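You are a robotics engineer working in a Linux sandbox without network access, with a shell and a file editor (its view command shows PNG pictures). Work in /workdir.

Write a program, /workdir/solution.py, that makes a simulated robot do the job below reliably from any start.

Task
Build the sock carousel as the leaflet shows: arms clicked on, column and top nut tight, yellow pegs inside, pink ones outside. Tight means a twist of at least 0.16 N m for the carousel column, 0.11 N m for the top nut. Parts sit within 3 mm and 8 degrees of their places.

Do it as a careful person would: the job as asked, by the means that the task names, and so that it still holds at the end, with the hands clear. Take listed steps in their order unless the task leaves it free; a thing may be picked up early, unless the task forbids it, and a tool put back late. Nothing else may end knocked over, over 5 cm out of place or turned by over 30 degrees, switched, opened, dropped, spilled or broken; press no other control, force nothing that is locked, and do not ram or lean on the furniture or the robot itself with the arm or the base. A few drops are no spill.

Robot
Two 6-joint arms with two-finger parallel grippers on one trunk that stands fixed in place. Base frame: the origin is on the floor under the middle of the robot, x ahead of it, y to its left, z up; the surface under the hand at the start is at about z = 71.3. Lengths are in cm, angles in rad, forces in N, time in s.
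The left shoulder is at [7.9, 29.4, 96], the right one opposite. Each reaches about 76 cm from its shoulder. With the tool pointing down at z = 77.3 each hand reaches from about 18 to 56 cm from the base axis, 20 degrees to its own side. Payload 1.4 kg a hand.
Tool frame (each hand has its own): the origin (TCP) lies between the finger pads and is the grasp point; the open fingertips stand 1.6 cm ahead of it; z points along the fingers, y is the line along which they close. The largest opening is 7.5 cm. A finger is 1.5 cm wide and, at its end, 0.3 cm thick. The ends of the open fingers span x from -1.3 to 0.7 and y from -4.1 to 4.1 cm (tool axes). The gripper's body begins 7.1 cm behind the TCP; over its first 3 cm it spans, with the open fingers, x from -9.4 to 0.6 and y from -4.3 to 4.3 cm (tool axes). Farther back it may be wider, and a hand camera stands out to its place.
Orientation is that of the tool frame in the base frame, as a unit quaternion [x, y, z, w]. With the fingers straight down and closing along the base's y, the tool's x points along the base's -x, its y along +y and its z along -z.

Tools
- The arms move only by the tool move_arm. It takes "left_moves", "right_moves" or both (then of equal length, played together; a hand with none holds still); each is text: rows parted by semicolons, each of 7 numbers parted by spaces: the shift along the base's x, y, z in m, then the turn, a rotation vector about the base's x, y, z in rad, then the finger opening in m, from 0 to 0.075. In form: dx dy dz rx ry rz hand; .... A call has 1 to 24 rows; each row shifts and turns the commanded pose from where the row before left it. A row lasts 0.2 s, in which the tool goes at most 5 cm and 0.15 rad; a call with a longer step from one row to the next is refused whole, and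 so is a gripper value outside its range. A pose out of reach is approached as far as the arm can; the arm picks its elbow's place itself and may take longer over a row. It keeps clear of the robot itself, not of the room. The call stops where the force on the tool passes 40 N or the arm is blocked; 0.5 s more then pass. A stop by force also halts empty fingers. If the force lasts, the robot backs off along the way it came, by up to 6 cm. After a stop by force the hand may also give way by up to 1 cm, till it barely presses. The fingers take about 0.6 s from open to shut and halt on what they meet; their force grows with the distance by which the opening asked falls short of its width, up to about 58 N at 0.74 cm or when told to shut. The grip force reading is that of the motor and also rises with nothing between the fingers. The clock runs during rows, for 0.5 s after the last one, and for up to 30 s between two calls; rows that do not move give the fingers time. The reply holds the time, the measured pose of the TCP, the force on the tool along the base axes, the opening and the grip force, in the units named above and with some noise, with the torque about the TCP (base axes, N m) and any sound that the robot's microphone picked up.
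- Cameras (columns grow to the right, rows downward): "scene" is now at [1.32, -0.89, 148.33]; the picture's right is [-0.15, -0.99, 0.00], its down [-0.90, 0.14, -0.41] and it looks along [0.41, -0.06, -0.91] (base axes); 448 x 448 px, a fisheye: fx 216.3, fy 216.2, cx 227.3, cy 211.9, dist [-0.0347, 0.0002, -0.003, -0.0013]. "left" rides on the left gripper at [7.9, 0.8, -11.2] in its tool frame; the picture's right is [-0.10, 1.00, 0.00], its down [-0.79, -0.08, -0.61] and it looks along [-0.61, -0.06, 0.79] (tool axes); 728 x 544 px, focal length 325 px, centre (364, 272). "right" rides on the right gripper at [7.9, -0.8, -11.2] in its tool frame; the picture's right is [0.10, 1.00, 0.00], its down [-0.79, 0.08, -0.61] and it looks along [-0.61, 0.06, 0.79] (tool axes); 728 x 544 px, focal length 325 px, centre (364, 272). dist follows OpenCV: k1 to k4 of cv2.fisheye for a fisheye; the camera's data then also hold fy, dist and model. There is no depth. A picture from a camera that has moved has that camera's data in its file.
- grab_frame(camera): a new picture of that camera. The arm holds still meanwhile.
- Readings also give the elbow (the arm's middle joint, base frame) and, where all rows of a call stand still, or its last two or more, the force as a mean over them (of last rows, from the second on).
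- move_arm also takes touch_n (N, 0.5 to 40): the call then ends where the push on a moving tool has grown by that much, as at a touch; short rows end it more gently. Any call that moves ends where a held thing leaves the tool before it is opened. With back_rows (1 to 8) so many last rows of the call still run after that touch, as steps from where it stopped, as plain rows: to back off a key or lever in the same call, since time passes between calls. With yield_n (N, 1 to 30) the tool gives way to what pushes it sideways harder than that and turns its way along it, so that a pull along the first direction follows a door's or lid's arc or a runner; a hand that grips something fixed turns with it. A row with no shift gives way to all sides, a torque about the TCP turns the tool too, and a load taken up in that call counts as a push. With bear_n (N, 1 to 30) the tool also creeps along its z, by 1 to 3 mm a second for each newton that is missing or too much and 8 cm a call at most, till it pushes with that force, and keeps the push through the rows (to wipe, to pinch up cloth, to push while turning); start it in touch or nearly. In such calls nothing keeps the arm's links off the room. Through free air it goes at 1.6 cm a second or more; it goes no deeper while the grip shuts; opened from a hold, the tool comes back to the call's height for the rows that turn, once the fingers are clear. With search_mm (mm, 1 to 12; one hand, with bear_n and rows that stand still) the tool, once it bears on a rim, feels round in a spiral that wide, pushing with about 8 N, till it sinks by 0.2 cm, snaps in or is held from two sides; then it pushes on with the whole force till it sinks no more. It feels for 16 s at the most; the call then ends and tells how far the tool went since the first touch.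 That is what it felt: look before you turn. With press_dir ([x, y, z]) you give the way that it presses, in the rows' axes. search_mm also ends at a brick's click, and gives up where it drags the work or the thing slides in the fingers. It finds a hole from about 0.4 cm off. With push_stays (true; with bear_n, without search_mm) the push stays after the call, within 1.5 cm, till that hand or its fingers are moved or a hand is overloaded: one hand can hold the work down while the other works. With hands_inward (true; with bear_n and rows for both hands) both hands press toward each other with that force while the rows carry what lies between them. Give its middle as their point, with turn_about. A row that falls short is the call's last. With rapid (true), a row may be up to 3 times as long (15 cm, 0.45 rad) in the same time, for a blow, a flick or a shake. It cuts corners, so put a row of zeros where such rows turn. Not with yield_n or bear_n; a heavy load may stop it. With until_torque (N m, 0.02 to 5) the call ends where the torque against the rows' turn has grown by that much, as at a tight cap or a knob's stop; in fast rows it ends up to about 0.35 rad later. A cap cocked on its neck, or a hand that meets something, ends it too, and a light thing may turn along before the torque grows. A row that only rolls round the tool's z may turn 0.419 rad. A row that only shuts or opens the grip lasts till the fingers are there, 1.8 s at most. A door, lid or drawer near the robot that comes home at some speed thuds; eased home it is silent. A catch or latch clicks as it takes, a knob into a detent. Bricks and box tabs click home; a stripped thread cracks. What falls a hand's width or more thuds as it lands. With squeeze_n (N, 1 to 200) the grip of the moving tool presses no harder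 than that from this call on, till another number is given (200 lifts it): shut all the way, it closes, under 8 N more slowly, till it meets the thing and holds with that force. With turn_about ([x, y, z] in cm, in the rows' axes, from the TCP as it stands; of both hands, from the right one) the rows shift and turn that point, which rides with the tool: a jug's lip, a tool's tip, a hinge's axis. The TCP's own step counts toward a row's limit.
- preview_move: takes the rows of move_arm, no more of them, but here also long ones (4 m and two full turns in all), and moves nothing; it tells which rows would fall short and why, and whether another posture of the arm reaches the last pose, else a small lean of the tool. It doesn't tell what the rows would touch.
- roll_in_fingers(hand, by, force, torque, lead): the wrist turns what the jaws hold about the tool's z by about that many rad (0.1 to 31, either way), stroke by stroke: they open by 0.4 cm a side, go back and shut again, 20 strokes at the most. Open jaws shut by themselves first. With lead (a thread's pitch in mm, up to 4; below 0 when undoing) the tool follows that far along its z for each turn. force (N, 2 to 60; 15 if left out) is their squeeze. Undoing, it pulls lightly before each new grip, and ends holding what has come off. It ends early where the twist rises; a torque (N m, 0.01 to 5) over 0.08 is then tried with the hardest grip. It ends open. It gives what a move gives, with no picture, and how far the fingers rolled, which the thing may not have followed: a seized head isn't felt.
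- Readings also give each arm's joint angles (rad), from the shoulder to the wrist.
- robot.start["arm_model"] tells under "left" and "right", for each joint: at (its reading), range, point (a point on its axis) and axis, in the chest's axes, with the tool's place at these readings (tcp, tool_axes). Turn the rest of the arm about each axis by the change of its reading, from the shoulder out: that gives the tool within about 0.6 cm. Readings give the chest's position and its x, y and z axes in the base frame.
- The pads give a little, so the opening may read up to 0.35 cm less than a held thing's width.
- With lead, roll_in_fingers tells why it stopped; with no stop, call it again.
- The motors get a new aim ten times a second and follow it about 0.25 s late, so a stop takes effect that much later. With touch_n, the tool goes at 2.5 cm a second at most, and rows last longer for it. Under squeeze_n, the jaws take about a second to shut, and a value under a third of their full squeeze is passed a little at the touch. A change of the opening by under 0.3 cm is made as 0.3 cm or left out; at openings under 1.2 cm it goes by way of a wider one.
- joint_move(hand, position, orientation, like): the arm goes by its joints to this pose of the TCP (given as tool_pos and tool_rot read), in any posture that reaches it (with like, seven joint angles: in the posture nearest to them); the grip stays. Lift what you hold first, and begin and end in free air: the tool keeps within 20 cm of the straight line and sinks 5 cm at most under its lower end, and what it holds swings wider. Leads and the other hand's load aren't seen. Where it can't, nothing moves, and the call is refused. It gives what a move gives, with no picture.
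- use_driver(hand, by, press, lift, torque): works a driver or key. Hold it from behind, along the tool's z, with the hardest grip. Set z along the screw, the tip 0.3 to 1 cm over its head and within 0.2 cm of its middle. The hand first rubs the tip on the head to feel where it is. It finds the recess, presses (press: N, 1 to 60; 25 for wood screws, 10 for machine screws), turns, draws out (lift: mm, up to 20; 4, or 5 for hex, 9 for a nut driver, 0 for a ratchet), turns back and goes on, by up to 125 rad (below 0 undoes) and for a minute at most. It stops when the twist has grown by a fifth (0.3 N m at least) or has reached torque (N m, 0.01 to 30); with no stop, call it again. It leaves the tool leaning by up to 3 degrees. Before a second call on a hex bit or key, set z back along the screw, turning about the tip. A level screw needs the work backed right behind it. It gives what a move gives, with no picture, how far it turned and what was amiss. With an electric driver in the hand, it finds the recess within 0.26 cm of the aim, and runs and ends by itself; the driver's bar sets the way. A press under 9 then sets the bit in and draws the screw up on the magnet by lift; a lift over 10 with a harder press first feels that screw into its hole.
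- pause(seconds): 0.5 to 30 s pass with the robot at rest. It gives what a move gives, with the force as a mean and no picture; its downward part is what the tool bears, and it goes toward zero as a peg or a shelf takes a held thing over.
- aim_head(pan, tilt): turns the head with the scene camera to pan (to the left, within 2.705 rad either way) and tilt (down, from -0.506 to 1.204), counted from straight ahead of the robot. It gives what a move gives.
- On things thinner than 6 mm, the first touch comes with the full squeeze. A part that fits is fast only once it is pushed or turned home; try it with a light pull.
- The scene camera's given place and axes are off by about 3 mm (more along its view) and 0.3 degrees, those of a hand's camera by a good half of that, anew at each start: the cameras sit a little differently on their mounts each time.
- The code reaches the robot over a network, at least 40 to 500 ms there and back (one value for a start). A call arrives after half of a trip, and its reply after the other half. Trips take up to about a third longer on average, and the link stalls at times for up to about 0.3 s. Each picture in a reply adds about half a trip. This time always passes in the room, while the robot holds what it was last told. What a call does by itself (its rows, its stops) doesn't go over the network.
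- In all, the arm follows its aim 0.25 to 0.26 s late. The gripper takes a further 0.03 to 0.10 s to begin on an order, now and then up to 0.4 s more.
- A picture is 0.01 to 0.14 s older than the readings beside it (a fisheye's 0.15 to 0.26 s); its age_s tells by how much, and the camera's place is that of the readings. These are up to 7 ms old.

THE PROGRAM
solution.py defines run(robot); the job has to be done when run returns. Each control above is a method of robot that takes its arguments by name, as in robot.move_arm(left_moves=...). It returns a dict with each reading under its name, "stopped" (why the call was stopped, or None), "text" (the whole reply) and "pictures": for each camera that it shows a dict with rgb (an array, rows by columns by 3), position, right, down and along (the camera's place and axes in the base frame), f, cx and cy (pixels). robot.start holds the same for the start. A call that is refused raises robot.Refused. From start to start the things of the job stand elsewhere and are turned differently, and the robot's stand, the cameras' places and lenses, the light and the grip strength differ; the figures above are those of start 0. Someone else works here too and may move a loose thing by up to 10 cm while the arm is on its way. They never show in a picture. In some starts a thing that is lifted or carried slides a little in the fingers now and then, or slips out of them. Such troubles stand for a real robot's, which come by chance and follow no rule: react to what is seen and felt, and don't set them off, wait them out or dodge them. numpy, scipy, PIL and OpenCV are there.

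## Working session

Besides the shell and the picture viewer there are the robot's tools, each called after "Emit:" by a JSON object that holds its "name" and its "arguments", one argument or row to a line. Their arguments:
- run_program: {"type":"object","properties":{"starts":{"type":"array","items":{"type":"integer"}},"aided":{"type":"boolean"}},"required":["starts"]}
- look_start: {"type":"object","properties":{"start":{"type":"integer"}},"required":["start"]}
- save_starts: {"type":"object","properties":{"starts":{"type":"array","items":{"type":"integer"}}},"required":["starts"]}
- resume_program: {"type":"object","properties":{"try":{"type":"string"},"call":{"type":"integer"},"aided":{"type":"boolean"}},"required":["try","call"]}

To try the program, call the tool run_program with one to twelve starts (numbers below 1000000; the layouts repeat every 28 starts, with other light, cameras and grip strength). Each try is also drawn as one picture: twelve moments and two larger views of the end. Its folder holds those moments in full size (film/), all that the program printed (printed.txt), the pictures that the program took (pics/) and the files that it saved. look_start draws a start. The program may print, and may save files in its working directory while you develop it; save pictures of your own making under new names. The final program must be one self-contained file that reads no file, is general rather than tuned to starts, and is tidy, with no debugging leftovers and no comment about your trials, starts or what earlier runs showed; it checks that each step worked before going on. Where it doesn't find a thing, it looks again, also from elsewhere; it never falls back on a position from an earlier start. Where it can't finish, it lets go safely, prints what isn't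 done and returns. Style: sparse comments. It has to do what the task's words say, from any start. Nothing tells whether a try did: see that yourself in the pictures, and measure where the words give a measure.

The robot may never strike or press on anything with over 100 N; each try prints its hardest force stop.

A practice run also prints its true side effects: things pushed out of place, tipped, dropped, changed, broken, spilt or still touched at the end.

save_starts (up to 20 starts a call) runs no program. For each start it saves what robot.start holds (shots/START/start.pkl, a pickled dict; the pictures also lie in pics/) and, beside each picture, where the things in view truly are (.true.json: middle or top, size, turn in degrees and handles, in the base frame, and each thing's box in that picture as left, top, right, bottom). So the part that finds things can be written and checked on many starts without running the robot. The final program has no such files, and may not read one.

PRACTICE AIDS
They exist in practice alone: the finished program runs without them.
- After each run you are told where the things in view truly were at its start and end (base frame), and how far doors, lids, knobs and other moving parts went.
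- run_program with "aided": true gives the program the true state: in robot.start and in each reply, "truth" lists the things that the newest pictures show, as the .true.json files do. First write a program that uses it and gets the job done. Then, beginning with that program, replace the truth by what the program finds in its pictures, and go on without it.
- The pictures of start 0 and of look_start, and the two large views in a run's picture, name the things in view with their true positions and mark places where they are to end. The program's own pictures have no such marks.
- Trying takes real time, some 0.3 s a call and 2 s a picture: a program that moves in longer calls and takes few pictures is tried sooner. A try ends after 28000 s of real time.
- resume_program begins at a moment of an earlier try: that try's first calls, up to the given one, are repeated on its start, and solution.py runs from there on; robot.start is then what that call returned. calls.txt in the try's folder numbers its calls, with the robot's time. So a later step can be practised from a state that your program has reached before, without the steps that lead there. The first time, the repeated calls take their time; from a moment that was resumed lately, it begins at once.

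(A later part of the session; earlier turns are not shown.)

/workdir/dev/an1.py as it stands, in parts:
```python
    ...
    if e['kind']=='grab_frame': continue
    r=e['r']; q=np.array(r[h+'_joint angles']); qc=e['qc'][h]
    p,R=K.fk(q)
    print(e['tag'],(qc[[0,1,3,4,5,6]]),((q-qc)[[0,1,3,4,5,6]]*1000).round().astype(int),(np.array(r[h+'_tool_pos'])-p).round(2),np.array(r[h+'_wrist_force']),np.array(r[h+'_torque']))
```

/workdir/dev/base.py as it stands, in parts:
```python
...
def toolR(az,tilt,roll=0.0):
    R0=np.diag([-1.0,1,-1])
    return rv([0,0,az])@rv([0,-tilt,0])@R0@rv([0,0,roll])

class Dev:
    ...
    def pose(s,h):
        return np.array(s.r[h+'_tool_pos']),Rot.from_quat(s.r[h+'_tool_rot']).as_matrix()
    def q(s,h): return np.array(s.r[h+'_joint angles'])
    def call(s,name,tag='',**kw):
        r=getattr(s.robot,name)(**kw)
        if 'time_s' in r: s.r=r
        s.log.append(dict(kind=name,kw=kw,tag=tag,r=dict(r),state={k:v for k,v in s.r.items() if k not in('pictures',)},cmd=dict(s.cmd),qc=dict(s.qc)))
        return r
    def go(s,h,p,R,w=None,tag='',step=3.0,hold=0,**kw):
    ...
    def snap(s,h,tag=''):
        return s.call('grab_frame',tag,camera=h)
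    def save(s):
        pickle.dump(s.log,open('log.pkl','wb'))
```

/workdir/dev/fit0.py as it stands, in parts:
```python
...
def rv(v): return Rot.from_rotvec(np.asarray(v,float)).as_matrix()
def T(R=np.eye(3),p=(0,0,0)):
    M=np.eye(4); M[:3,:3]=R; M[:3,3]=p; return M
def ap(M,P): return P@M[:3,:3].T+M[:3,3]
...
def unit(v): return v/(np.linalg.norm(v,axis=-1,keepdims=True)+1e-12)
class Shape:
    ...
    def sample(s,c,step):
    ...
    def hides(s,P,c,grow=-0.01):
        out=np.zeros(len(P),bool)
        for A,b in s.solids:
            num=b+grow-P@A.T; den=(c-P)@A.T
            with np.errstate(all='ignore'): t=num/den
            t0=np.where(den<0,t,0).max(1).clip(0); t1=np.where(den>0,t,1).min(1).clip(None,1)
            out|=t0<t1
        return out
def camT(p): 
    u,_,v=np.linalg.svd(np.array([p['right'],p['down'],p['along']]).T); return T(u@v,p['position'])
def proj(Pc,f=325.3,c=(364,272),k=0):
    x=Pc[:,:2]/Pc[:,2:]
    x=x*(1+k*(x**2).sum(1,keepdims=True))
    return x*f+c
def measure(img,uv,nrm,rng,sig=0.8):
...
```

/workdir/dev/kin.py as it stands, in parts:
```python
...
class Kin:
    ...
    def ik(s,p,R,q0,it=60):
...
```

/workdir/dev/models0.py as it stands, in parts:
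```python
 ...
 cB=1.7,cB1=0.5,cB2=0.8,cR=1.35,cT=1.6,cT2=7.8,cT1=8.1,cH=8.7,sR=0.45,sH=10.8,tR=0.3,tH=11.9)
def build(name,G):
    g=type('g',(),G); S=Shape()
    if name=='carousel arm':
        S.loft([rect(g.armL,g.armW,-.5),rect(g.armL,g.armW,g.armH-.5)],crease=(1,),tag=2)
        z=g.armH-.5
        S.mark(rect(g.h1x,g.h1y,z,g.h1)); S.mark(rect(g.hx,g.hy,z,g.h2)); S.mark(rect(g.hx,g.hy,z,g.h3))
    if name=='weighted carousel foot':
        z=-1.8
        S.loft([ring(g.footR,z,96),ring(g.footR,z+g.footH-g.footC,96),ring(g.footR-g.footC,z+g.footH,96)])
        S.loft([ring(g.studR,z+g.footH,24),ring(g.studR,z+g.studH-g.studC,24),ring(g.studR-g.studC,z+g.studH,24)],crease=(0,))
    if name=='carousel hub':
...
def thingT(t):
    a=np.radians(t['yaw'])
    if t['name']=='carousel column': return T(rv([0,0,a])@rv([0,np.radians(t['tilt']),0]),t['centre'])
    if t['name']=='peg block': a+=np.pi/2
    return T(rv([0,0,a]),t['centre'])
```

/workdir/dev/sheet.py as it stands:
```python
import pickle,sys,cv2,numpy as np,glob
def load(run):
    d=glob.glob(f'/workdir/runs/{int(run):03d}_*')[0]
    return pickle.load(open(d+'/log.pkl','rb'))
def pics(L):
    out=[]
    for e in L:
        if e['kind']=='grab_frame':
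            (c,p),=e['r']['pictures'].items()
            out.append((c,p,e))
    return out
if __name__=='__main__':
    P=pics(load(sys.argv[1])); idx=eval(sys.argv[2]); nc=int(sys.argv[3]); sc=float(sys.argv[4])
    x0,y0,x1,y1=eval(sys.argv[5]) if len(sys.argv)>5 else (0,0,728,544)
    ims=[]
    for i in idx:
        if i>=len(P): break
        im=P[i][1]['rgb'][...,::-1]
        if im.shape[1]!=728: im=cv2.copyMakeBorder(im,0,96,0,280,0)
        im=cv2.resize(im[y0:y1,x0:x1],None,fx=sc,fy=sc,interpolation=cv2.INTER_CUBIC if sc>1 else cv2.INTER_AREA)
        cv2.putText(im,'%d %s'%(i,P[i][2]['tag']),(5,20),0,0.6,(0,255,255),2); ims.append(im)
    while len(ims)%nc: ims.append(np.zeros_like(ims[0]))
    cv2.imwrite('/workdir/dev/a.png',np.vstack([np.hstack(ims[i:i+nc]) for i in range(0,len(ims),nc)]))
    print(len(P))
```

View /workdir/dev/a.png

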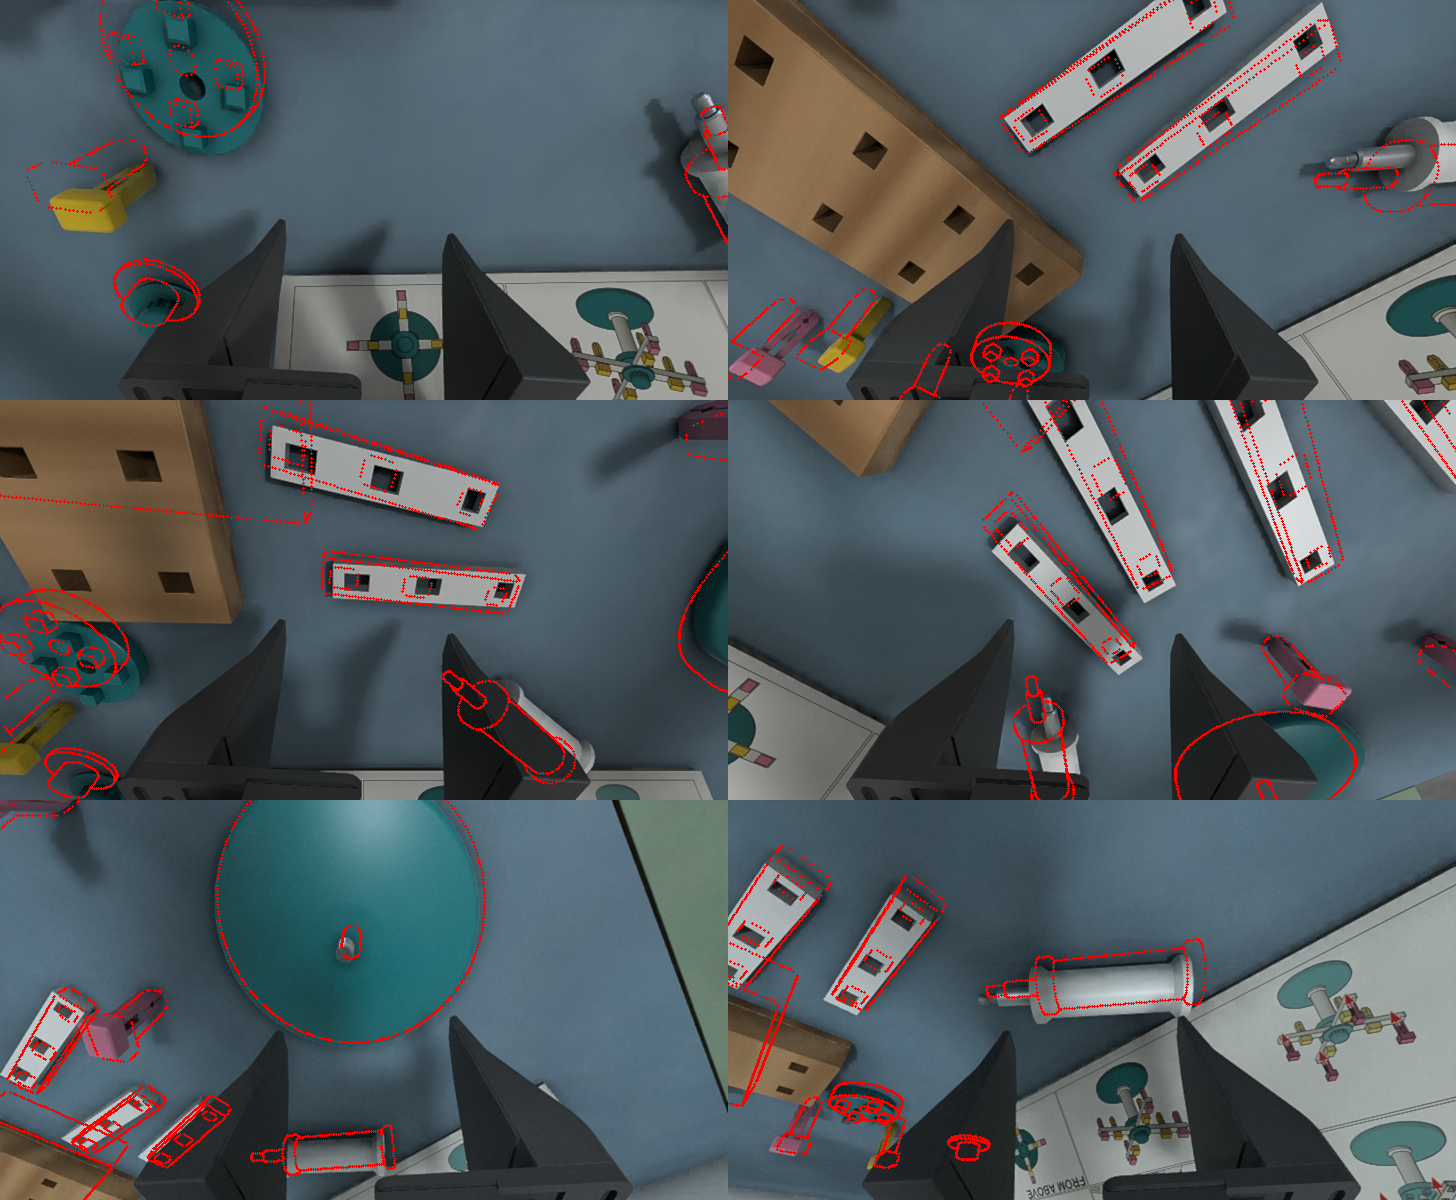

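```bash
cd /workdir; sed -i "/peg block': a+=np.pi\/2/d" dev/models0.py; cat > dev/ba0.py <<'E'
import sys; sys.path.insert(0,'/workdir/dev')
from sheet import *; from models0 import *
from scipy.optimize import minimize
np.set_printoptions(precision=3,suppress=True,linewidth=200)
def classes(rgb):
    f=cv2.GaussianBlur(rgb.astype(np.float32),(0,0),0.8)+4
    lg=np.log(f); ref=np.median(lg[470:530,280:460].reshape(-1,3),0); lg=lg-(ref-ref[1])
    a=lg[...,0]-lg[...,1]; b=lg[...,2]-lg[...,1]; L=f.mean(2)
    return dict(teal=(a<-0.62),yellow=(b<-0.85)&(a<0.3),pink=(a>0.25)&(b>0.03),white=(np.abs(a)<0.12)&(np.abs(b)<0.1)&(L>85),wood=(a>0.15)&(b<-0.25)&(b>-0.85))
def gripmask(h):
    m=np.zeros((544,728),np.uint8)
    pts={'left':[(275,226),(290,226),(295,372),(445,372),(445,212),(460,212),(600,330),(632,385),(560,544),(190,544),(135,385)],
     'right':[(272,212),(290,212),(290,372),(437,372),(437,226),(460,226),(600,370),(560,544),(170,544),(105,385),(140,330)]}[h]
    cv2.fillPoly(m,[np.array(pts)],1); return cv2.dilate(m,np.ones((15,15)))>0
CL={'carousel arm':'white','weighted carousel foot':'teal','carousel hub':'teal','top nut':'teal','yellow sock peg':'yellow','pink sock peg':'pink','carousel column':'white','peg block':'wood'}
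def dT(x): return T(rv(x[3:]),x[:3])
def points(S,M,step=0.12):
    cc=np.linalg.inv(M)[:3,3]
    e,t,sil=S.sample(cc,step)
    return e,t,sil
def coarse(h,p,truth,SH):
    cl=classes(p['rgb']); gm=gripmask(h); C=camT(p)
    pts=[]
    for t in truth:
        if t['name'] not in SH: continue
        S=SH[t['name']]; M=np.linalg.inv(C)@thingT(t)
        if M[2,3]<3 or M[2,3]>40: continue
        e,tt,sil=points(S,M,0.25)
        keep=sil if t['name']!='carousel arm' else (S.a[e,2]>0)&(S.b[e,2]>0)&(S.tag[e]==2)
        if t['name']=='peg block' or 'col' in t['name']: continue
        e,tt=e[keep],tt[keep]
        X=ap(M,S.a[e]+(S.b[e]-S.a[e])*tt[:,None]); X=X[X[:,2]>2]
        u=proj(X); ok=(u[:,0]>25)&(u[:,0]<703)&(u[:,1]>25)&(u[:,1]<400); X=X[ok];u=u[ok].astype(int)
        X=X[~gm[u[:,1],u[:,0]]]
        pts.append((CL[t['name']],X))
    DT={}
    for k,m in cl.items():
        m=cv2.morphologyEx(m.astype(np.uint8),cv2.MORPH_OPEN,np.ones((2,2)))
        ed=cv2.morphologyEx(m,cv2.MORPH_GRADIENT,np.ones((2,2)))
        DT[k]=cv2.distanceTransform(1-ed,cv2.DIST_L2,5)
    piv=np.array([0,-2,13.5])
    def mk(x): return T(p=piv)@dT(np.r_[x[:3]*0.3,x[3:]*0.03])@T(p=-piv)
    def cost(x,cap):
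        D=mk(x); c=0;n=1
        for k,X in pts:
            if len(X)==0: continue
            u=proj(ap(D,X)); d=map_coordinates(DT[k],[u[:,1],u[:,0]],order=1,mode='nearest')
            c+=(d/(d+cap)).sum(); n+=len(d)
        return c/n+0.003*(x@x)
    best=None; rng=np.random.default_rng(0)
    for k in range(6):
        x=rng.normal(size=6)*(k>0)
        for cap in (15,4): x=minimize(cost,x,args=(cap,),method='BFGS',options=dict(eps=0.03,maxiter=30)).x
        if best is None or cost(x,4)<best[0]: best=(cost(x,4),x)
    return C@np.linalg.inv(mk(best[1])),best[0]
if __name__=='__main__':
    SH={n:build(n,G) for n in CL}
    out=[]
    for run,idx in ((6,range(19)),(5,range(24))):
        P=pics(load(run))
        for i in idx:
            h,p,e=P[i]
            C,c=coarse(h,p,e['r']['truth'],SH)
            out.append(dict(run=run,i=i,h=h,C=C)); print(run,i,h,c)
    pickle.dump(out,open('dev/coarse.pkl','wb'))
E
time python3 dev/ba0.py | awk '{printf "%s %s %.2f; ",$1,$2,$4}'
cat > dev/ba1.py <<'E'
from ba0 import *
import models0
from scipy.sparse import lil_matrix
V=pickle.load(open('dev/coarse.pkl','rb'))
LP={r:pics(load(r)) for r in (5,6)}
objs={}
for v in V:
    h,p,e=LP[v['run']][v['i']]
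    v['img']=p['rgb'].astype(np.float32); v['C0']=camT(p); v['gm']=gripmask(h); v['e']=e; v['objs']=[]
    for t in e['r']['truth']:
        if t['name'] in CL:
            key=(t['name'],tuple(t['centre'])); objs.setdefault(key,dict(name=t['name'],T0=thingT(t),x=np.zeros(6))); v['objs'].append(key)
keys=list(objs); GK=[k for k in G if k not in('footC','studC','pinC')]
G=dict(G); G0=dict(G)
intr={h:np.array([325.3,364,272,0.]) for h in('left','right')}
def objT(o,x=None):
    x=o['x'] if x is None else x
    return T(rv(x[3:])@o['T0'][:3,:3],o['T0'][:3,3]+x[:3])
def pj(X,k): return proj(X,k[0],k[1:3],k[3])
for it in range(14):
    rng=[6,6,5,4,4,3,3,2.5,2,2,2,2,2,2][it]
    SH={n:build(n,G) for n in CL}
    dS={}
    for k in GK:
        G2=dict(G);G2[k]+=1e-3
        for n in CL:
            S2=build(n,G2) if it==0 or (k,n) in dS0 else None
            if S2 is not None and (np.abs(S2.a-SH[n].a).max()>1e-6): dS[k,n]=((S2.a-SH[n].a)/1e-3,(S2.b-SH[n].b)/1e-3)
    dS0=dS
    nV=len(V)*6; nO=len(keys)*6; N=nV+nO+len(GK)+8
    H=np.zeros((N,N)); g=np.zeros(N); res=[]
    for vi,v in enumerate(V):
        Ci=np.linalg.inv(v['C']); K=intr[v['h']]; v['uv']=[]; vr=[]
        for key in v['objs']:
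            o=objs[key]; S=SH[o['name']]; O=objT(o); M=Ci@O
            if M[2,3]<2 or M[2,3]>35: continue
            e,t,sil=points(S,M,0.012*np.linalg.norm(M[:3,3]))
            Pm=S.a[e]+(S.b[e]-S.a[e])*t[:,None]; X=ap(M,Pm)
            u=pj(X,K); ok=(X[:,2]>2)&(u[:,0]>8)&(u[:,0]<720)&(u[:,1]>8)&(u[:,1]<400)
            ok[ok]=~v['gm'][u[ok,1].astype(int),u[ok,0].astype(int)]
            if o['name'] in('carousel arm',): ok&=(S.a[e,2]>0)&(S.b[e,2]>0)
            for k2 in v['objs']:
                if k2!=key and ok.any():
                    M2=np.linalg.inv(Ci@objT(objs[k2])); ok[ok]=~SH[k2[0]].hides(ap(M2,X[ok]),M2[:3,3],0.1)
            if ok.sum()<10: continue
            e,t,Pm,X,u=e[ok],t[ok],Pm[ok],X[ok],u[ok]
            tn=unit(pj(ap(M,Pm+1e-3*unit(S.b[e]-S.a[e])),K)-u); nr=np.c_[-tn[:,1],tn[:,0]]
            off,st=measure(v['img'],u,nr,rng)
            w=np.clip(st/25,0,1)**2/(1+(off/(rng/4))**2)**2
            v['uv'].append((u,u+off[:,None]*nr,w))
            d=lambda X2,K2=K:((pj(X2,K2)-u)*nr).sum(1)
            J=[];I=[]
            for j in range(6):
                x=np.zeros(6);x[j]=1e-4
                J.append(d(ap(np.linalg.inv(dT(x)),X))/1e-4); I.append(vi*6+j)
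                J.append(d(ap(Ci@objT(o,o['x']+x),Pm))/1e-4); I.append(nV+keys.index(key)*6+j)
            if it>=2:
              for j,k in enumerate(GK):
                if (k,o['name']) in dS:
                    da,db=dS[k,o['name']]; J.append(d(ap(M,Pm+1e-4*(da[e]+(db[e]-da[e])*t[:,None])))/1e-4); I.append(nV+nO+j)
            if it>=5:
              for j in range(4):
                K2=K.copy();K2[j]+=1e-4; J.append(d(X,K2)/1e-4); I.append(N-8+4*(v['h']=='right')+j)
            J=np.array(J).T
            H[np.ix_(I,I)]+=J.T@(J*w[:,None]); g[I]+=J.T@(w*off); vr.append(np.abs(off[st>15]))
        v['res']=np.median(np.concatenate(vr)) if vr else 9; res.append(v['res'])
    pr=np.zeros(N); x0=np.zeros(N)
    pr[:nV]=np.tile([1,1,1,100,100,100],len(V))
    for i,k in enumerate(keys):
        pr[nV+6*i:nV+6*i+6]=1/np.array([0.01,0.01,0.003,0.001,0.001,0.003])**2
        if 'col' in k[0]: pr[nV+6*i+2:nV+6*i+5]=1/np.array([0.01,0.003,0.003])**2
        x0[nV+6*i:nV+6*i+6]=objs[k]['x']
    pr[nV+nO:N-8]=[1/0.3**2 if k not in('armL','armH','footR','studH','hubR','pinH','pegH','nutR','nutH','tH') else 1/0.002**2 for k in GK]; x0[nV+nO:N-8]=[G[k]-G0[k] for k in GK]
    pr[N-8:]=1e-2
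    dx=np.linalg.solve(H+np.diag(pr),g-pr*x0)
    for vi,v in enumerate(V): v['C']=v['C']@dT(dx[vi*6:vi*6+6])
    for i,k in enumerate(keys): objs[k]['x']+=dx[nV+6*i:nV+6*i+6]
    for j,k in enumerate(GK): G[k]+=dx[nV+nO+j]
    intr['left']+=dx[N-8:N-4]; intr['right']+=dx[N-4:]
    print(it,np.median(res),intr)
print({k:round(float(v),2) for k,v in G.items()})
for k in keys: print(k,objs[k]['x'])
for v in V:
    st=v['e']['state']; h=v['h']
    Tt=T(Rot.from_quat(st[h+'_tool_rot']).as_matrix(),st[h+'_tool_pos'])
    E=v['C']@np.linalg.inv(v['C0']); Tr=E@Tt
    print(v['run'],v['i'],h[0],'%.2f'%v['res'],np.array(st[h+'_joint angles'])[[0,1,3,4,5,6]].round(2),'dp',(Tr[:3,3]-Tt[:3,3]).round(2),'rot',np.degrees(Rot.from_matrix(E[:3,:3]).as_rotvec()).round(2),'tool',np.degrees(Tt[:3,:3].T@Rot.from_matrix(E[:3,:3]).as_rotvec()).round(2))
pickle.dump(([{k:x for k,x in v.items() if k not in('img','gm','e')} for v in V],G,objs),open('dev/ba1.pkl','wb'))
E
cd /workdir; time PYTHONPATH=dev python3 dev/ba1.py
```

```text
6 0 0.40; 6 1 0.45; 6 2 0.23; 6 3 0.44; 6 4 0.26; 6 5 0.34; 6 6 0.37; 6 7 0.40; 6 8 0.38; 6 9 0.36; 6 10 0.41; 6 11 0.37; 6 12 0.33; 6 13 0.32; 6 14 0.23; 6 15 0.39; 6 16 0.22; 6 17 0.28; 6 18 0.24; 5 0 0.29; 5 1 0.28; 5 2 0.27; 5 3 0.28; 5 4 0.29; 5 5 0.28; 5 6 0.27; 5 7 0.27; 5 8 0.28; 5 9 0.27; 5 10 0.26; 5 11 0.28; 5 12 0.27; 5 13 0.27; 5 14 0.29; 5 15 0.26; 5 16 0.26; 5 17 0.26; 5 18 0.28; 5 19 0.28; 5 20 0.26; 5 21 0.27; 5 22 0.29; 5 23 0.27; 
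real	0m52.581s
user	0m52.341s
sys	0m0.319s
Traceback (most recent call last):
  File "/workdir/dev/ba1.py", line 1, in <module>
    from ba0 import *
  File "/workdir/dev/ba0.py", line 2, in <module>
    from sheet import *; from models0 import *
    ^^^^^^^^^^^^^^^^^^^
  File "/workdir/dev/sheet.py", line 1, in <module>
    import pickle,sys,cv2,numpy as np,glob
ModuleNotFoundError: No module named 'cv2'

real	0m0.049s
user	0m0.047s
sys	0m0.000s
```

```bash
cd /workdir; echo $PYTHONPATH; time python3 dev/ba1.py 2>&1 | tail -75
```

```text
1 0.9650149997323751 {'left': array([325.3, 364. , 272. ,   0. ]), 'right': array([325.3, 364. , 272. ,   0. ])}
2 0.5928340218961239 {'left': array([325.3, 364. , 272. ,   0. ]), 'right': array([325.3, 364. , 272. ,   0. ])}
3 0.2693733125925064 {'left': array([325.3, 364. , 272. ,   0. ]), 'right': array([325.3, 364. , 272. ,   0. ])}
4 0.18938429653644562 {'left': array([325.3, 364. , 272. ,   0. ]), 'right': array([325.3, 364. , 272. ,   0. ])}
5 0.17048732936382294 {'left': array([324.204, 364.186, 271.864,  -0.001]), 'right': array([325.192, 363.656, 271.749,  -0.   ])}
6 0.16134123504161835 {'left': array([323.351, 364.255, 271.678,  -0.002]), 'right': array([325.154, 363.551, 271.659,  -0.   ])}
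7 0.16017362475395203 {'left': array([323.323, 364.354, 271.64 ,  -0.002]), 'right': array([325.2  , 363.477, 271.663,  -0.001])}
8 0.1492680460214615 {'left': array([323.202, 364.355, 271.169,  -0.002]), 'right': array([325.162, 363.392, 271.672,  -0.001])}
9 0.13962414860725403 {'left': array([322.837, 364.255, 270.512,  -0.002]), 'right': array([325.111, 363.317, 271.656,  -0.001])}
10 0.14073655009269714 {'left': array([322.561, 364.165, 270.078,  -0.002]), 'right': array([325.053, 363.271, 271.638,  -0.001])}
11 0.13701733946800232 {'left': array([322.411, 364.1  , 269.877,  -0.002]), 'right': array([325.001, 363.23 , 271.641,  -0.001])}
12 0.13527801632881165 {'left': array([322.327, 364.057, 269.786,  -0.002]), 'right': array([324.952, 363.194, 271.635,  -0.001])}
13 0.13415788114070892 {'left': array([322.225, 364.027, 269.683,  -0.002]), 'right': array([324.918, 363.159, 271.632,  -0.001])}
{'armL': 4.9, 'armW': 0.92, 'armH': 1.0, 'h1': -4.03, 'h1x': 0.41, 'h1y': 0.41, 'h2': -0.03, 'h3': 3.67, 'hx': 0.63, 'hy': 0.43, 'footR': 6.6, 'footH': 1.28, 'footC': 0.1, 'studR': 0.38, 'studC': 0.1, 'studH': 3.6, 'hubR': 2.9, 'hubH': 1.13, 'pinR': 1.95, 'pin': 0.38, 'pinH': 2.1, 'pinC': 0.1, 'hole': 0.5, 'pegx': 0.59, 'pegy': 0.38, 'tipx': 0.3, 'tipy': 0.37, 'tipz': 0.66, 'neck': 4.1, 'headx': 0.99, 'heady': 0.69, 'pegH': 5.3, 'nutR': 2.6, 'nutF': 0.28, 'nutK': 1.3, 'nutH': 2.0, 'cB': 1.69, 'cB1': 0.29, 'cB2': 0.93, 'cR': 1.32, 'cT': 1.61, 'cT2': 7.8, 'cT1': 8.05, 'cH': 8.51, 'sR': 0.5, 'sH': 10.53, 'tR': 0.21, 'tH': 11.9}
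('weighted carousel foot', (38.4, 6.6, 75.8)) [-0.006  0.01   0.001 -0.     0.    -0.   ]
('carousel hub', (45.1, -34.7, 75.1)) [ 0.018  0.012 -0.001 -0.     0.     0.001]
('carousel arm', (23.8, -11.9, 74.5)) [ 0.003 -0.    -0.    -0.     0.    -0.001]
('carousel arm', (29.3, -12.9, 74.5)) [ 0.051 -0.008 -0.001 -0.     0.    -0.006]
('carousel arm', (35.2, -17.5, 74.5)) [-0.034  0.017 -0.    -0.    -0.    -0.008]
('carousel arm', (39.9, -15.0, 74.5)) [-0.031 -0.014 -0.002 -0.    -0.     0.   ]
('yellow sock peg', (49.3, -38.6, 76.6)) [ 0.008  0.001  0.001  0.    -0.     0.   ]
('yellow sock peg', (34.9, -37.9, 76.6)) [-0.029 -0.012  0.001  0.     0.001 -0.   ]
('yellow sock peg', (25.4, -19.9, 76.6)) [0. 0. 0. 0. 0. 0.]
('yellow sock peg', (23.4, 8.4, 76.6)) [0. 0. 0. 0. 0. 0.]
('pink sock peg', (25.8, 1.7, 76.6)) [-0.004  0.001  0.     0.     0.    -0.   ]
('pink sock peg', (32.8, -4.8, 76.6)) [-0.013  0.012  0.001 -0.     0.    -0.001]
('pink sock peg', (41.5, -39.0, 76.6)) [-0.001 -0.002  0.    -0.    -0.    -0.   ]
('carousel column', (48.6, -7.7, 75.6)) [ 0.02  -0.01   0.006 -0.003  0.002 -0.013]
('top nut', (59.0, -40.3, 75.0)) [ 0.006 -0.001  0.001 -0.     0.     0.   ]
('peg block', (32.5, -29.5, 75.2)) [-0.006  0.002 -0.001 -0.     0.001 -0.   ]
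('pink sock peg', (31.8, -43.0, 76.6)) [ 0.015 -0.006  0.     0.     0.    -0.001]
('carousel hub', (47.4, -26.9, 75.1)) [ 0.001 -0.003 -0.    -0.    -0.     0.003]
6 0 r 0.18 [-0.06  0.9   1.27  0.96  1.56  0.83] dp [-0.01  0.01  0.33] rot [ 2.3   3.03 -3.17] tool [0.91 3.65 3.22]
6 1 r 0.34 [0.06 1.03 1.02 1.08 1.56 0.07] dp [-0.2  -0.44  0.25] rot [ 1.68  3.54 -3.52] tool [-1.6   3.52  3.57]
6 2 r 0.28 [ 0.19  0.93  1.22  0.98  1.56 -0.7 ] dp [-0.25 -0.32 -0.04] rot [ 0.89  3.45 -3.35] tool [-3.17  1.5   3.41]
6 3 r 0.70 [0.08 0.56 1.92 0.16 1.6  0.06] dp [-0.51 -0.15 -0.23] rot [ 2.35  0.75 -1.84] tool [-1.18  0.7   2.75]
6 4 r 0.20 [0.14 0.57 1.88 0.68 1.58 0.94] dp [ 0.02 -0.39  0.31] rot [ 1.28  3.   -3.39] tool [1.31 3.   3.38]
6 5 r 0.20 [0.3  0.72 1.61 0.8  1.58 0.32] dp [-0.05 -0.68  0.32] rot [ 0.69  3.43 -3.48] tool [-0.59  3.46  3.48]
6 6 r 0.60 [ 0.5   0.72  1.62  0.79  1.58 -0.29] dp [-0.08 -0.49  0.06] rot [ 1.76  2.3  -2.57] tool [-2.86  0.4   2.58]
6 7 r 0.33 [-0.14  0.29  2.19  0.24  1.92  0.66] dp [-0.05  0.34 -0.45] rot [ 3.73  1.74 -1.94] tool [0.16 3.97 2.22]
6 8 r 0.33 [-0.27  0.23  2.28  0.09  1.49 -0.14] dp [-0.18  0.31 -0.39] rot [ 3.98  2.36 -1.9 ] tool [-2.17  2.78  3.54]
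6 9 r 0.25 [-0.38  0.35  2.08  0.42  1.1  -1.  ] dp [-0.09  0.26 -0.09] rot [ 3.94  2.84 -2.33] tool [-2.93 -0.32  4.51]
6 10 r 0.29 [-0.26 -0.03  2.62 -0.15  1.58  0.02] dp [-0.07  0.25 -0.69] rot [ 4.18  1.82 -1.5 ] tool [-1.7   2.92  3.41]
6 11 r 0.34 [-0.14  0.2   2.23  0.56  2.14  1.31] dp [ 0.07  0.28 -0.28] rot [ 3.1   1.29 -2.85] tool [2.46 3.18 1.8 ]
6 12 r 0.17 [-0.18  0.89  1.37  0.28  1.65  0.1 ] dp [-0.35  0.16 -0.63] rot [ 3.65  2.54 -0.77] tool [-1.79  3.52  2.19]
6 13 r 0.40 [-0.18  1.12  0.82  0.88  1.61  0.1 ] dp [-0.9   0.3  -0.09] rot [ 2.73  0.9  -4.37] tool [-0.87  1.7   4.87]
6 14 l 0.16 [ 0.63  0.91  1.17  1.05  1.58 -0.05] dp [ 0.19  0.46 -0.39] rot [-0.08  1.36  1.43] tool [ 0.9   1.01 -1.44]
6 15 l 0.66 [0.65 0.47 1.97 0.23 1.77 0.39] dp [ 0.08  0.72 -0.34] rot [-1.69  1.43  0.81] tool [ 1.32  1.04 -1.66]
6 16 l 0.23 [ 0.64  0.61  1.7   0.58  1.4  -0.63] dp [-0.13  0.3  -0.41] rot [-0.07  1.42  0.84] tool [ 1.07  0.33 -1.21]
6 17 l 0.16 [0.73 1.11 0.78 0.9  1.59 0.06] dp [ 0.37  0.61 -0.61] rot [0.01 1.84 0.56] tool [ 0.85  1.46 -0.92]
6 18 l 0.75 [ 0.69  1.09  0.87  0.84  1.39 -0.47] dp [-0.14  0.32 -0.47] rot [1.11 0.19 0.16] tool [-0.27  1.1  -0.06]
5 0 r 0.13 [0.18 0.46 1.56 1.12 1.56 0.05] dp [-0.14 -0.4   0.3 ] rot [ 1.27  3.05 -3.53] tool [-1.65  2.83  3.55]
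5 1 r 0.13 [0.15 0.46 1.56 1.12 1.57 0.04] dp [-0.13 -0.15  0.31] rot [ 1.47  2.92 -3.12] tool [-1.77  2.74  3.13]
5 2 r 0.12 [0.11 0.47 1.56 1.12 1.57 0.04] dp [-0.11 -0.09  0.3 ] rot [ 1.56  2.79 -3.15] tool [-1.72  2.67  3.17]
5 3 r 0.12 [0.13 0.47 1.56 1.12 1.56 0.04] dp [-0.12 -0.35  0.29] rot [ 1.49  2.88 -3.47] tool [-1.73  2.71  3.5 ]
5 4 r 0.12 [0.14 0.5  1.56 1.11 1.56 0.04] dp [-0.06 -0.36  0.37] rot [ 1.41  2.84 -3.55] tool [-1.75  2.67  3.52]
5 5 r 0.10 [0.14 0.5  1.55 1.12 1.56 0.04] dp [-0.06 -0.34  0.23] rot [ 1.38  2.87 -3.54] tool [-1.76  2.71  3.5 ]
5 6 r 0.12 [0.14 0.46 1.55 1.12 1.57 0.04] dp [-0.15 -0.33  0.2 ] rot [ 1.49  3.03 -3.44] tool [-1.71  2.85  3.49]
5 7 r 0.11 [0.14 0.46 1.55 1.12 1.56 0.04] dp [-0.1  -0.35  0.29] rot [ 1.49  2.83 -3.46] tool [-1.71  2.65  3.5 ]
5 8 r 0.13 [0.14 0.46 1.58 1.12 1.56 0.04] dp [-0.09 -0.34  0.35] rot [ 1.42  2.83 -3.52] tool [-1.76  2.67  3.5 ]
5 9 r 0.13 [0.14 0.46 1.56 1.12 1.56 0.04] dp [-0.09 -0.35  0.29] rot [ 1.49  2.81 -3.48] tool [-1.73  2.63  3.5 ]
5 10 r 0.13 [0.14 0.46 1.52 1.11 1.57 0.04] dp [-0.19 -0.35  0.27] rot [ 1.54  3.02 -3.41] tool [-1.67  2.83  3.51]
5 11 r 0.11 [0.14 0.47 1.54 1.11 1.56 0.04] dp [-0.15 -0.35  0.28] rot [ 1.47  2.95 -3.43] tool [-1.66  2.77  3.49]
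5 12 r 0.17 [0.14 0.47 1.54 1.22 1.56 0.04] dp [ 0.   -0.27  0.4 ] rot [ 1.18  2.52 -3.65] tool [-1.73  2.38  3.52]
5 13 r 0.10 [0.14 0.47 1.54 1.12 1.57 0.04] dp [-0.15 -0.34  0.32] rot [ 1.46  2.98 -3.46] tool [-1.7   2.81  3.49]
5 14 r 0.12 [0.14 0.47 1.54 1.01 1.57 0.04] dp [-0.23 -0.43  0.15] rot [ 1.75  3.24 -3.22] tool [-1.63  3.03  3.47]
5 15 r 0.11 [0.14 0.47 1.54 1.1  1.57 0.04] dp [-0.1  -0.37  0.25] rot [ 1.51  2.81 -3.44] tool [-1.65  2.63  3.51]
5 16 r 0.11 [0.14 0.47 1.54 1.11 1.67 0.04] dp [-0.15 -0.28  0.2 ] rot [ 1.64  2.59 -3.41] tool [-1.79  2.77  3.2 ]
5 17 r 0.11 [0.14 0.47 1.55 1.11 1.59 0.04] dp [-0.12 -0.41  0.26] rot [ 1.34  2.75 -3.44] tool [-1.53  2.66  3.43]
5 18 r 0.11 [0.14 0.47 1.55 1.11 1.47 0.04] dp [-0.05 -0.43  0.33] rot [ 1.23  3.09 -3.43] tool [-1.46  2.6   3.73]
5 19 r 0.11 [0.14 0.47 1.55 1.11 1.56 0.04] dp [-0.12 -0.34  0.32] rot [ 1.51  2.87 -3.44] tool [-1.71  2.67  3.51]
5 20 r 0.17 [0.14 0.47 1.55 1.11 1.56 0.15] dp [-0.1  -0.28  0.29] rot [ 1.46  2.74 -3.32] tool [-1.39  2.71  3.37]
5 21 r 0.11 [0.14 0.47 1.55 1.11 1.56 0.05] dp [-0.1  -0.35  0.3 ] rot [ 1.45  2.85 -3.48] tool [-1.62  2.68  3.53]
5 22 r 0.12 [ 0.14  0.47  1.55  1.11  1.56 -0.07] dp [-0.09 -0.33  0.26] rot [ 1.47  2.91 -3.46] tool [-1.96  2.53  3.51]
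5 23 r 0.10 [0.14 0.47 1.55 1.11 1.56 0.03] dp [-0.1  -0.35  0.29] rot [ 1.48  2.81 -3.37] tool [-1.73  2.6   3.42]
real	0m19.870s
user	0m19.719s
sys	0m0.312s
```

```bash
cd /workdir; cat > dev/explore4.py <<'E'
def run(robot):
    D=Dev(robot)
    rng=np.random.default_rng(1)
    tr=[t for t in robot.start['truth']]
    D.go('left',[28,30,98],toolR(0,0))
    D.call('grab_frame','scene',camera='scene')
    for h,sy,home in (('right',-30,[28,-42,98]),('left',30,[28,30,98])):
        n=0
        while n<36:
            tgt=np.array([rng.uniform(24,46),rng.uniform(-35,5) if h=='right' else rng.uniform(-18,10),74])
            az=np.arctan2(tgt[1]-sy,tgt[0]-6)+rng.uniform(-1.8,1.8); tilt=rng.choice([0,0,0.3,0.6])
            R=toolR(az,tilt); cam=R@np.array([7.9,0,-11.2]); d=R@np.array([-np.sin(0.3),0,np.cos(0.3)])
            z=rng.uniform(84,93)
            c=tgt-(74-z-cam[2])/d[2]*d; p=c-cam
            if p[0]>49 or p[0]<20: continue
            ok=True; q=D.qc[h]; p0,R0=D.cmd[h]; v=Rot.from_matrix(R@R0.T).as_rotvec()
            for t in np.linspace(0,1,12):
                q,e=D.K[h].ik(p0+(p-p0)*t,rv(v*t)@R0,q)
                if e>0.05 or q[3]<0.45: ok=False; break
            if not ok: continue
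            D.go(h,p,R,hold=1); D.snap(h,'cal'); n+=1
        D.go(h,[35,sy*0.5,95],toolR(0,0))
        D.go(h,home,toolR(0,0))
    D.save()
E
cat dev/kin.py dev/base.py dev/explore4.py > solution.py
```

```text
(no output)
```

Emit:
{"name": "run_program", "arguments": {
  "starts": [10,1,17],
  "aided": true
}}

```text
start 10: the program ran to its end; ended at 234 s after 151 calls; force stops 0; side effects: none; picture: runs/007_start10/film.png
truly, at the start (base frame, cm): weighted carousel foot middle [39.4, 8.0, 75.8], turned -93.0 degrees; carousel hub middle [46.6, -19.7, 75.1], turned 74.0 degrees; carousel arm middle [28.4, 4.2, 74.5], turned -100.0 degrees; carousel arm middle [20.4, -10.3, 74.5], turned -92.0 degrees; carousel arm middle [28.3, -14.2, 74.5], turned -179.0 degrees; carousel arm middle [39.0, -18.5, 74.5], turned -90.0 degrees; yellow sock peg middle [44.8, -33.7, 76.6], turned -51.0 degrees; yellow sock peg middle [24.9, -19.9, 76.6], turned 56.0 degrees; yellow sock peg middle [49.7, -35.2, 76.6], turned -15.0 degrees; yellow sock peg middle [34.3, -2.8, 76.6], turned -39.0 degrees; pink sock peg middle [22.4, -37.6, 76.6], turned -57.0 degrees; pink sock peg middle [33.8, -37.3, 76.6], turned 131.0 degrees; pink sock peg middle [24.7, -5.7, 76.6], turned -107.0 degrees; pink sock peg middle [41.3, -8.4, 76.6], turned 63.0 degrees; carousel column middle [48.1, -7.4, 75.6], turned 98.0 degrees; top nut middle [60.6, -38.9, 75.0], turned 106.0 degrees
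truly, at the end (base frame, cm): weighted carousel foot middle [45.0, 8.1, 75.8], turned -94.0 degrees; carousel hub middle [46.6, -19.7, 75.1], turned 74.0 degrees; carousel arm middle [28.4, 4.2, 74.5], turned -100.0 degrees; carousel arm middle [20.4, -10.3, 74.5], turned -92.0 degrees; carousel arm middle [28.3, -14.2, 74.5], turned -179.0 degrees; carousel arm middle [39.0, -18.5, 74.5], turned -90.0 degrees; yellow sock peg middle [44.8, -33.7, 76.6], turned -51.0 degrees; yellow sock peg middle [24.9, -19.9, 76.6], turned 56.0 degrees; yellow sock peg middle [49.7, -35.2, 76.6], turned -15.0 degrees; yellow sock peg middle [34.3, -2.8, 76.6], turned -39.0 degrees; pink sock peg middle [22.4, -37.6, 76.6], turned -57.0 degrees; pink sock peg middle [33.8, -37.3, 76.6], turned 131.0 degrees; pink sock peg middle [24.7, -5.7, 76.6], turned -107.0 degrees; pink sock peg middle [41.3, -8.4, 76.6], turned 63.0 degrees; carousel column middle [48.1, -7.4, 75.6], turned 98.0 degrees; top nut middle [60.6, -38.9, 75.0], turned 106.0 degrees

start 1: the program ran to its end; ended at 243 s after 151 calls; force stops 0; side effects: none; picture: runs/007_start1/film.png
truly, at the start (base frame, cm): weighted carousel foot middle [37.8, 6.1, 75.8], turned -91.0 degrees; carousel hub middle [48.3, -24.1, 75.1], turned -125.0 degrees; carousel arm middle [23.7, -17.2, 74.5], turned -106.0 degrees; carousel arm middle [30.4, -15.8, 74.5], turned -90.0 degrees; carousel arm middle [36.0, -13.1, 74.5], turned -89.0 degrees; carousel arm middle [46.2, -9.7, 74.5], turned -100.0 degrees; yellow sock peg middle [44.6, -32.5, 76.6], turned 139.0 degrees; yellow sock peg middle [20.9, -27.7, 76.6], turned 162.0 degrees; yellow sock peg middle [41.3, -15.9, 76.6], turned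 88.0 degrees; yellow sock peg middle [38.8, -22.3, 76.6], turned 23.0 degrees; pink sock peg middle [32.1, -8.1, 76.6], turned 170.0 degrees; pink sock peg middle [41.5, -10.3, 76.6], turned 174.0 degrees; pink sock peg middle [47.9, -37.4, 76.6], turned -103.0 degrees; carousel column middle [26.3, -3.3, 75.6], turned -171.0 degrees; top nut middle [63.9, -34.8, 75.0], turned -179.0 degrees; peg block middle [32.5, -29.5, 75.2], turned -90.0 degrees
truly, at the end (base frame, cm): weighted carousel foot middle [37.8, 6.1, 75.8], turned -91.0 degrees; carousel hub middle [48.3, -24.1, 75.1], turned -125.0 degrees; carousel arm middle [23.7, -17.2, 74.5], turned -106.0 degrees; carousel arm middle [30.4, -15.8, 74.5], turned -90.0 degrees; carousel arm middle [36.0, -13.1, 74.5], turned -89.0 degrees; carousel arm middle [46.2, -9.7, 74.5], turned -100.0 degrees; yellow sock peg middle [44.6, -32.5, 76.6], turned 139.0 degrees; yellow sock peg middle [20.9, -27.7, 76.6], turned 162.0 degrees; yellow sock peg middle [41.3, -15.9, 76.6], turned 88.0 degrees; yellow sock peg middle [38.8, -22.3, 76.6], turned 23.0 degrees; pink sock peg middle [32.1, -8.1, 76.6], turned 170.0 degrees; pink sock peg middle [24.1, -41.3, 76.6], turned -158.0 degrees; pink sock peg middle [41.5, -10.3, 76.6], turned 174.0 degrees; pink sock peg middle [47.9, -37.4, 76.6], turned -103.0 degrees; carousel column middle [26.3, -3.3, 75.6], turned -171.0 degrees; top nut middle [63.9, -34.8, 75.0], turned -179.0 degrees

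start 17: the program ran to its end; ended at 232 s after 151 calls; force stops 0; side effects: none; picture: runs/007_start17/film.png
truly, at the start (base frame, cm): weighted carousel foot middle [34.3, -4.1, 75.8], turned -78.0 degrees; carousel hub middle [26.1, -52.7, 75.1], turned -47.0 degrees; carousel arm middle [19.7, -22.3, 74.5], turned 93.0 degrees; carousel arm middle [24.0, -24.7, 74.5], turned -96.0 degrees; carousel arm middle [30.3, -20.8, 74.5], turned -79.0 degrees; yellow sock peg middle [43.0, -37.6, 76.6], turned -106.0 degrees; yellow sock peg middle [38.1, -39.3, 76.6], turned 163.0 degrees; yellow sock peg middle [21.1, -2.5, 76.6], turned 67.0 degrees; yellow sock peg middle [52.4, -51.8, 76.6], turned 14.0 degrees; pink sock peg middle [18.2, -30.5, 76.6], turned -177.0 degrees; pink sock peg middle [53.3, -47.8, 76.6], turned -28.0 degrees; pink sock peg middle [34.8, -33.4, 76.6], turned -172.0 degrees; pink sock peg middle [32.9, -50.9, 76.6], turned 12.0 degrees; carousel column middle [41.0, -19.6, 75.6], turned -36.0 degrees; top nut middle [42.5, -31.1, 75.0], turned -97.0 degrees; peg block middle [25.2, -38.3, 75.2], turned -86.0 degrees
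truly, at the end (base frame, cm): weighted carousel foot middle [34.3, -4.1, 75.8], turned -78.0 degrees; carousel hub middle [26.1, -52.7, 75.1], turned -47.0 degrees; carousel arm middle [19.7, -22.3, 74.5], turned 93.0 degrees; carousel arm middle [24.0, -24.7, 74.5], turned -96.0 degrees; carousel arm middle [30.3, -20.8, 74.5], turned -79.0 degrees; yellow sock peg middle [43.0, -37.6, 76.6], turned -106.0 degrees; yellow sock peg middle [38.1, -39.3, 76.6], turned 163.0 degrees; yellow sock peg middle [21.1, -2.5, 76.6], turned 67.0 degrees; yellow sock peg middle [52.4, -51.8, 76.6], turned 14.0 degrees; pink sock peg middle [18.2, -30.5, 76.6], turned -177.0 degrees; pink sock peg middle [53.3, -47.8, 76.6], turned -28.0 degrees; pink sock peg middle [34.8, -33.4, 76.6], turned -172.0 degrees; pink sock peg middle [32.9, -50.9, 76.6], turned 12.0 degrees; carousel column middle [41.0, -19.6, 75.6], turned -36.0 degrees; top nut middle [42.5, -31.1, 75.0], turned -97.0 degrees; peg block middle [25.2, -38.3, 75.2], turned -86.0 degrees
```

```bash
ls /workdir/runs
```

```text
002_start1
004_start10
005_start9
006_start9
007_start1
007_start10
007_start17
```

```bash
cd /workdir; python3 - <<'E'
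import re
s=open('dev/sheet.py').read()
s=s.replace("""    d=glob.glob(f'/workdir/runs/{int(run):03d}_*')[0]""","""    run=str(run); n,_,st=run.partition('.')
    d=sorted(glob.glob(f'/workdir/runs/{int(n):03d}_start{st or "*"}'))[0]""")
open('dev/sheet.py','w').write(s)
s=open('dev/models0.py').read()
i=s.index('G=dict'); j=s.index('def build')
s=s[:i]+"""G={'armL': 4.9, 'armW': 0.9, 'armH': 1.0, 'h1': -4.03, 'h1x': 0.42, 'h1y': 0.42, 'h2': -0.03, 'h3': 3.67, 'hx': 0.64, 'hy': 0.44, 'footR': 6.6, 'footH': 1.28, 'footC': 0.1, 'studR': 0.38, 'studC': 0.1, 'studH': 3.6, 'hubR': 2.9, 'hubH': 1.13, 'pinR': 1.95, 'pin': 0.38, 'pinH': 2.1, 'pinC': 0.1, 'hole': 0.5, 'pegx': 0.59, 'pegy': 0.38, 'tipx': 0.3, 'tipy': 0.37, 'tipz': 0.66, 'neck': 4.1, 'headx': 0.99, 'heady': 0.69, 'pegH': 5.3, 'nutR': 2.6, 'nutF': 0.28, 'nutK': 1.3, 'nutH': 2.0, 'cB': 1.69, 'cB1': 0.4, 'cB2': 0.93, 'cR': 1.32, 'cT': 1.61, 'cT2': 7.8, 'cT1': 8.05, 'cH': 8.51, 'sR': 0.5, 'sH': 10.53, 'tR': 0.28, 'tH': 11.9}
"""+s[j:]
open('dev/models0.py','w').write(s)
s=open('dev/fit0.py').read().replace('c=(364,272)','c=(363.5,271.5)')
open('dev/fit0.py','w').write(s)
E
cat > dev/pnp.py <<'E'
import sys; sys.path.insert(0,'/workdir/dev')
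from ba0 import *
from kin import Kin
SH={n:build(n,G) for n in CL}
def refine(h,p,truth,C,ranges=(8,6,5,4,3,2,2)):
    img=p['rgb'].astype(np.float32); gm=gripmask(h)
    objs=[(t['name'],thingT(t)) for t in truth if t['name'] in SH]
    Ci=np.linalg.inv(C); W=[];Dd=[]
    for n,O in objs:
        S=SH[n]; M=Ci@O
        if M[2,3]<2 or M[2,3]>45: continue
        e,t,sil=points(S,M,0.015*np.linalg.norm(M[:3,3]))
        Pm=S.a[e]+(S.b[e]-S.a[e])*t[:,None]; X=ap(M,Pm); u=proj(X)
        ok=(X[:,2]>2)&(u[:,0]>8)&(u[:,0]<720)&(u[:,1]>8)&(u[:,1]<400)
        ok[ok]=~gm[u[ok,1].astype(int),u[ok,0].astype(int)]
        if n=='carousel arm': ok&=(S.a[e,2]>0)&(S.b[e,2]>0)
        W.append(ap(O,Pm[ok])); Dd.append(unit(S.b[e]-S.a[e])[ok]@O[:3,:3].T)
    W=np.vstack(W);Dd=np.vstack(Dd)
    for rng in ranges:
        Ci=np.linalg.inv(C); X=ap(Ci,W); u=proj(X); tn=unit(proj(ap(Ci,W+1e-3*Dd))-u); nr=np.c_[-tn[:,1],tn[:,0]]
        off,st=measure(img,u,nr,rng)
        J=np.array([((proj(ap(np.linalg.inv(dT(x)),X))-u)*nr).sum(1)/1e-4 for x in np.eye(6)*1e-4]).T
        dx=np.zeros(6)
        for k in range(4):
            r=off-J@dx; w=np.clip(st/25,0,1)**2/(1+(r/(rng/3))**2)**2
            H=J.T@(J*w[:,None])+np.diag([1,1,1,100,100,100]); dx=np.linalg.solve(H,J.T@(w*off))
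        C=C@dT(dx)
    return C,H,np.mean((np.abs(r)<0.7)&(st>8)),len(r)
if __name__=='__main__':
  for run in sys.argv[1:]:
    L=load(run); out=[]
    for i,(h,p,e) in enumerate(pics(L)):
        if h=='scene': continue
        C,c=coarse(h,p,e['r']['truth'],SH)
        C,H,good,n=refine(h,p,e['r']['truth'],C)
        out.append(dict(i=i,h=h,C=C,H=H,good=good,n=n,C0=camT(p),state=e['state'],qc=e['qc'][h]))
    pickle.dump((out,L[0]['r']['arm_model']),open(f'dev/pnp{run}.pkl','wb'))
    print(run,np.round([o['good'] for o in out],2))
E
export OMP_NUM_THREADS=1; (python3 dev/pnp.py 7.1 7.17 & python3 dev/pnp.py 7.10 6; wait)
```

```text
7.10 [0.71 0.72 0.74 0.77 0.79 0.67 0.63 0.75 0.78 0.72 0.79 0.7  0.66 0.73 0.7  0.16 0.68 0.71 0.78 0.68 0.67 0.74 0.76 0.76 0.65 0.81 0.69 0.76 0.67 0.64 0.52 0.81 0.84 0.69 0.76 0.77 0.72 0.72 0.68
 0.73 0.76 0.7  0.67 0.72 0.69 0.71 0.75 0.61 0.46 0.68 0.74 0.73 0.79 0.69 0.64 0.62 0.72 0.72 0.64 0.73 0.75 0.7  0.73 0.77 0.67 0.79 0.64 0.74 0.63 0.75 0.68 0.64]
7.1 [0.75 0.68 0.81 0.85 0.8  0.74 0.76 0.82 0.74 0.81 0.77 0.74 0.73 0.76 0.74 0.35 0.8  0.74 0.82 0.76 0.77 0.82 0.82 0.71 0.74 0.84 0.71 0.86 0.72 0.66 0.64 0.76 0.76 0.69 0.77 0.75 0.77 0.84 0.79
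 0.77 0.75 0.81 0.8  0.75 0.8  0.78 0.66 0.7  0.76 0.75 0.81 0.75 0.74 0.7  0.81 0.73 0.71 0.7  0.72 0.77 0.84 0.8  0.73 0.81 0.84 0.85 0.79 0.78 0.74 0.79 0.81 0.79]Traceback (most recent call last):
  File "/workdir/dev/pnp.py", line 35, in <module>
    C,H,good,n=refine(h,p,e['r']['truth'],C)
               ~~~~~~^^^^^^^^^^^^^^^^^^^^^^^
  File "/workdir/dev/pnp.py", line 21, in refine
    off,st=measure(img,u,nr,rng)
           ~~~~~~~^^^^^^^^^^^^^^
  File "/workdir/dev/fit0.py", line 66, in measure
    prof=prof+cv2.remap(img,X[...,0],X[...,1],cv2.INTER_LINEAR)
              ~~~~~~~~~^^^^^^^^^^^^^^^^^^^^^^^^^^^^^^^^^^^^^^^^
cv2.error: OpenCV(4.12.0) /io/opencv/modules/imgproc/src/imgwarp.cpp:1703: error: (-215:Assertion failed) !_map1.empty() in function 'remap'

Traceback (most recent call last):
  File "/workdir/dev/pnp.py", line 35, in <module>
    C,H,good,n=refine(h,p,e['r']['truth'],C)
               ~~~~~~^^^^^^^^^^^^^^^^^^^^^^^
  File "/workdir/dev/pnp.py", line 18, in refine
    W=np.vstack(W);Dd=np.vstack(Dd)
ValueError: need at least one array to concatenate
```

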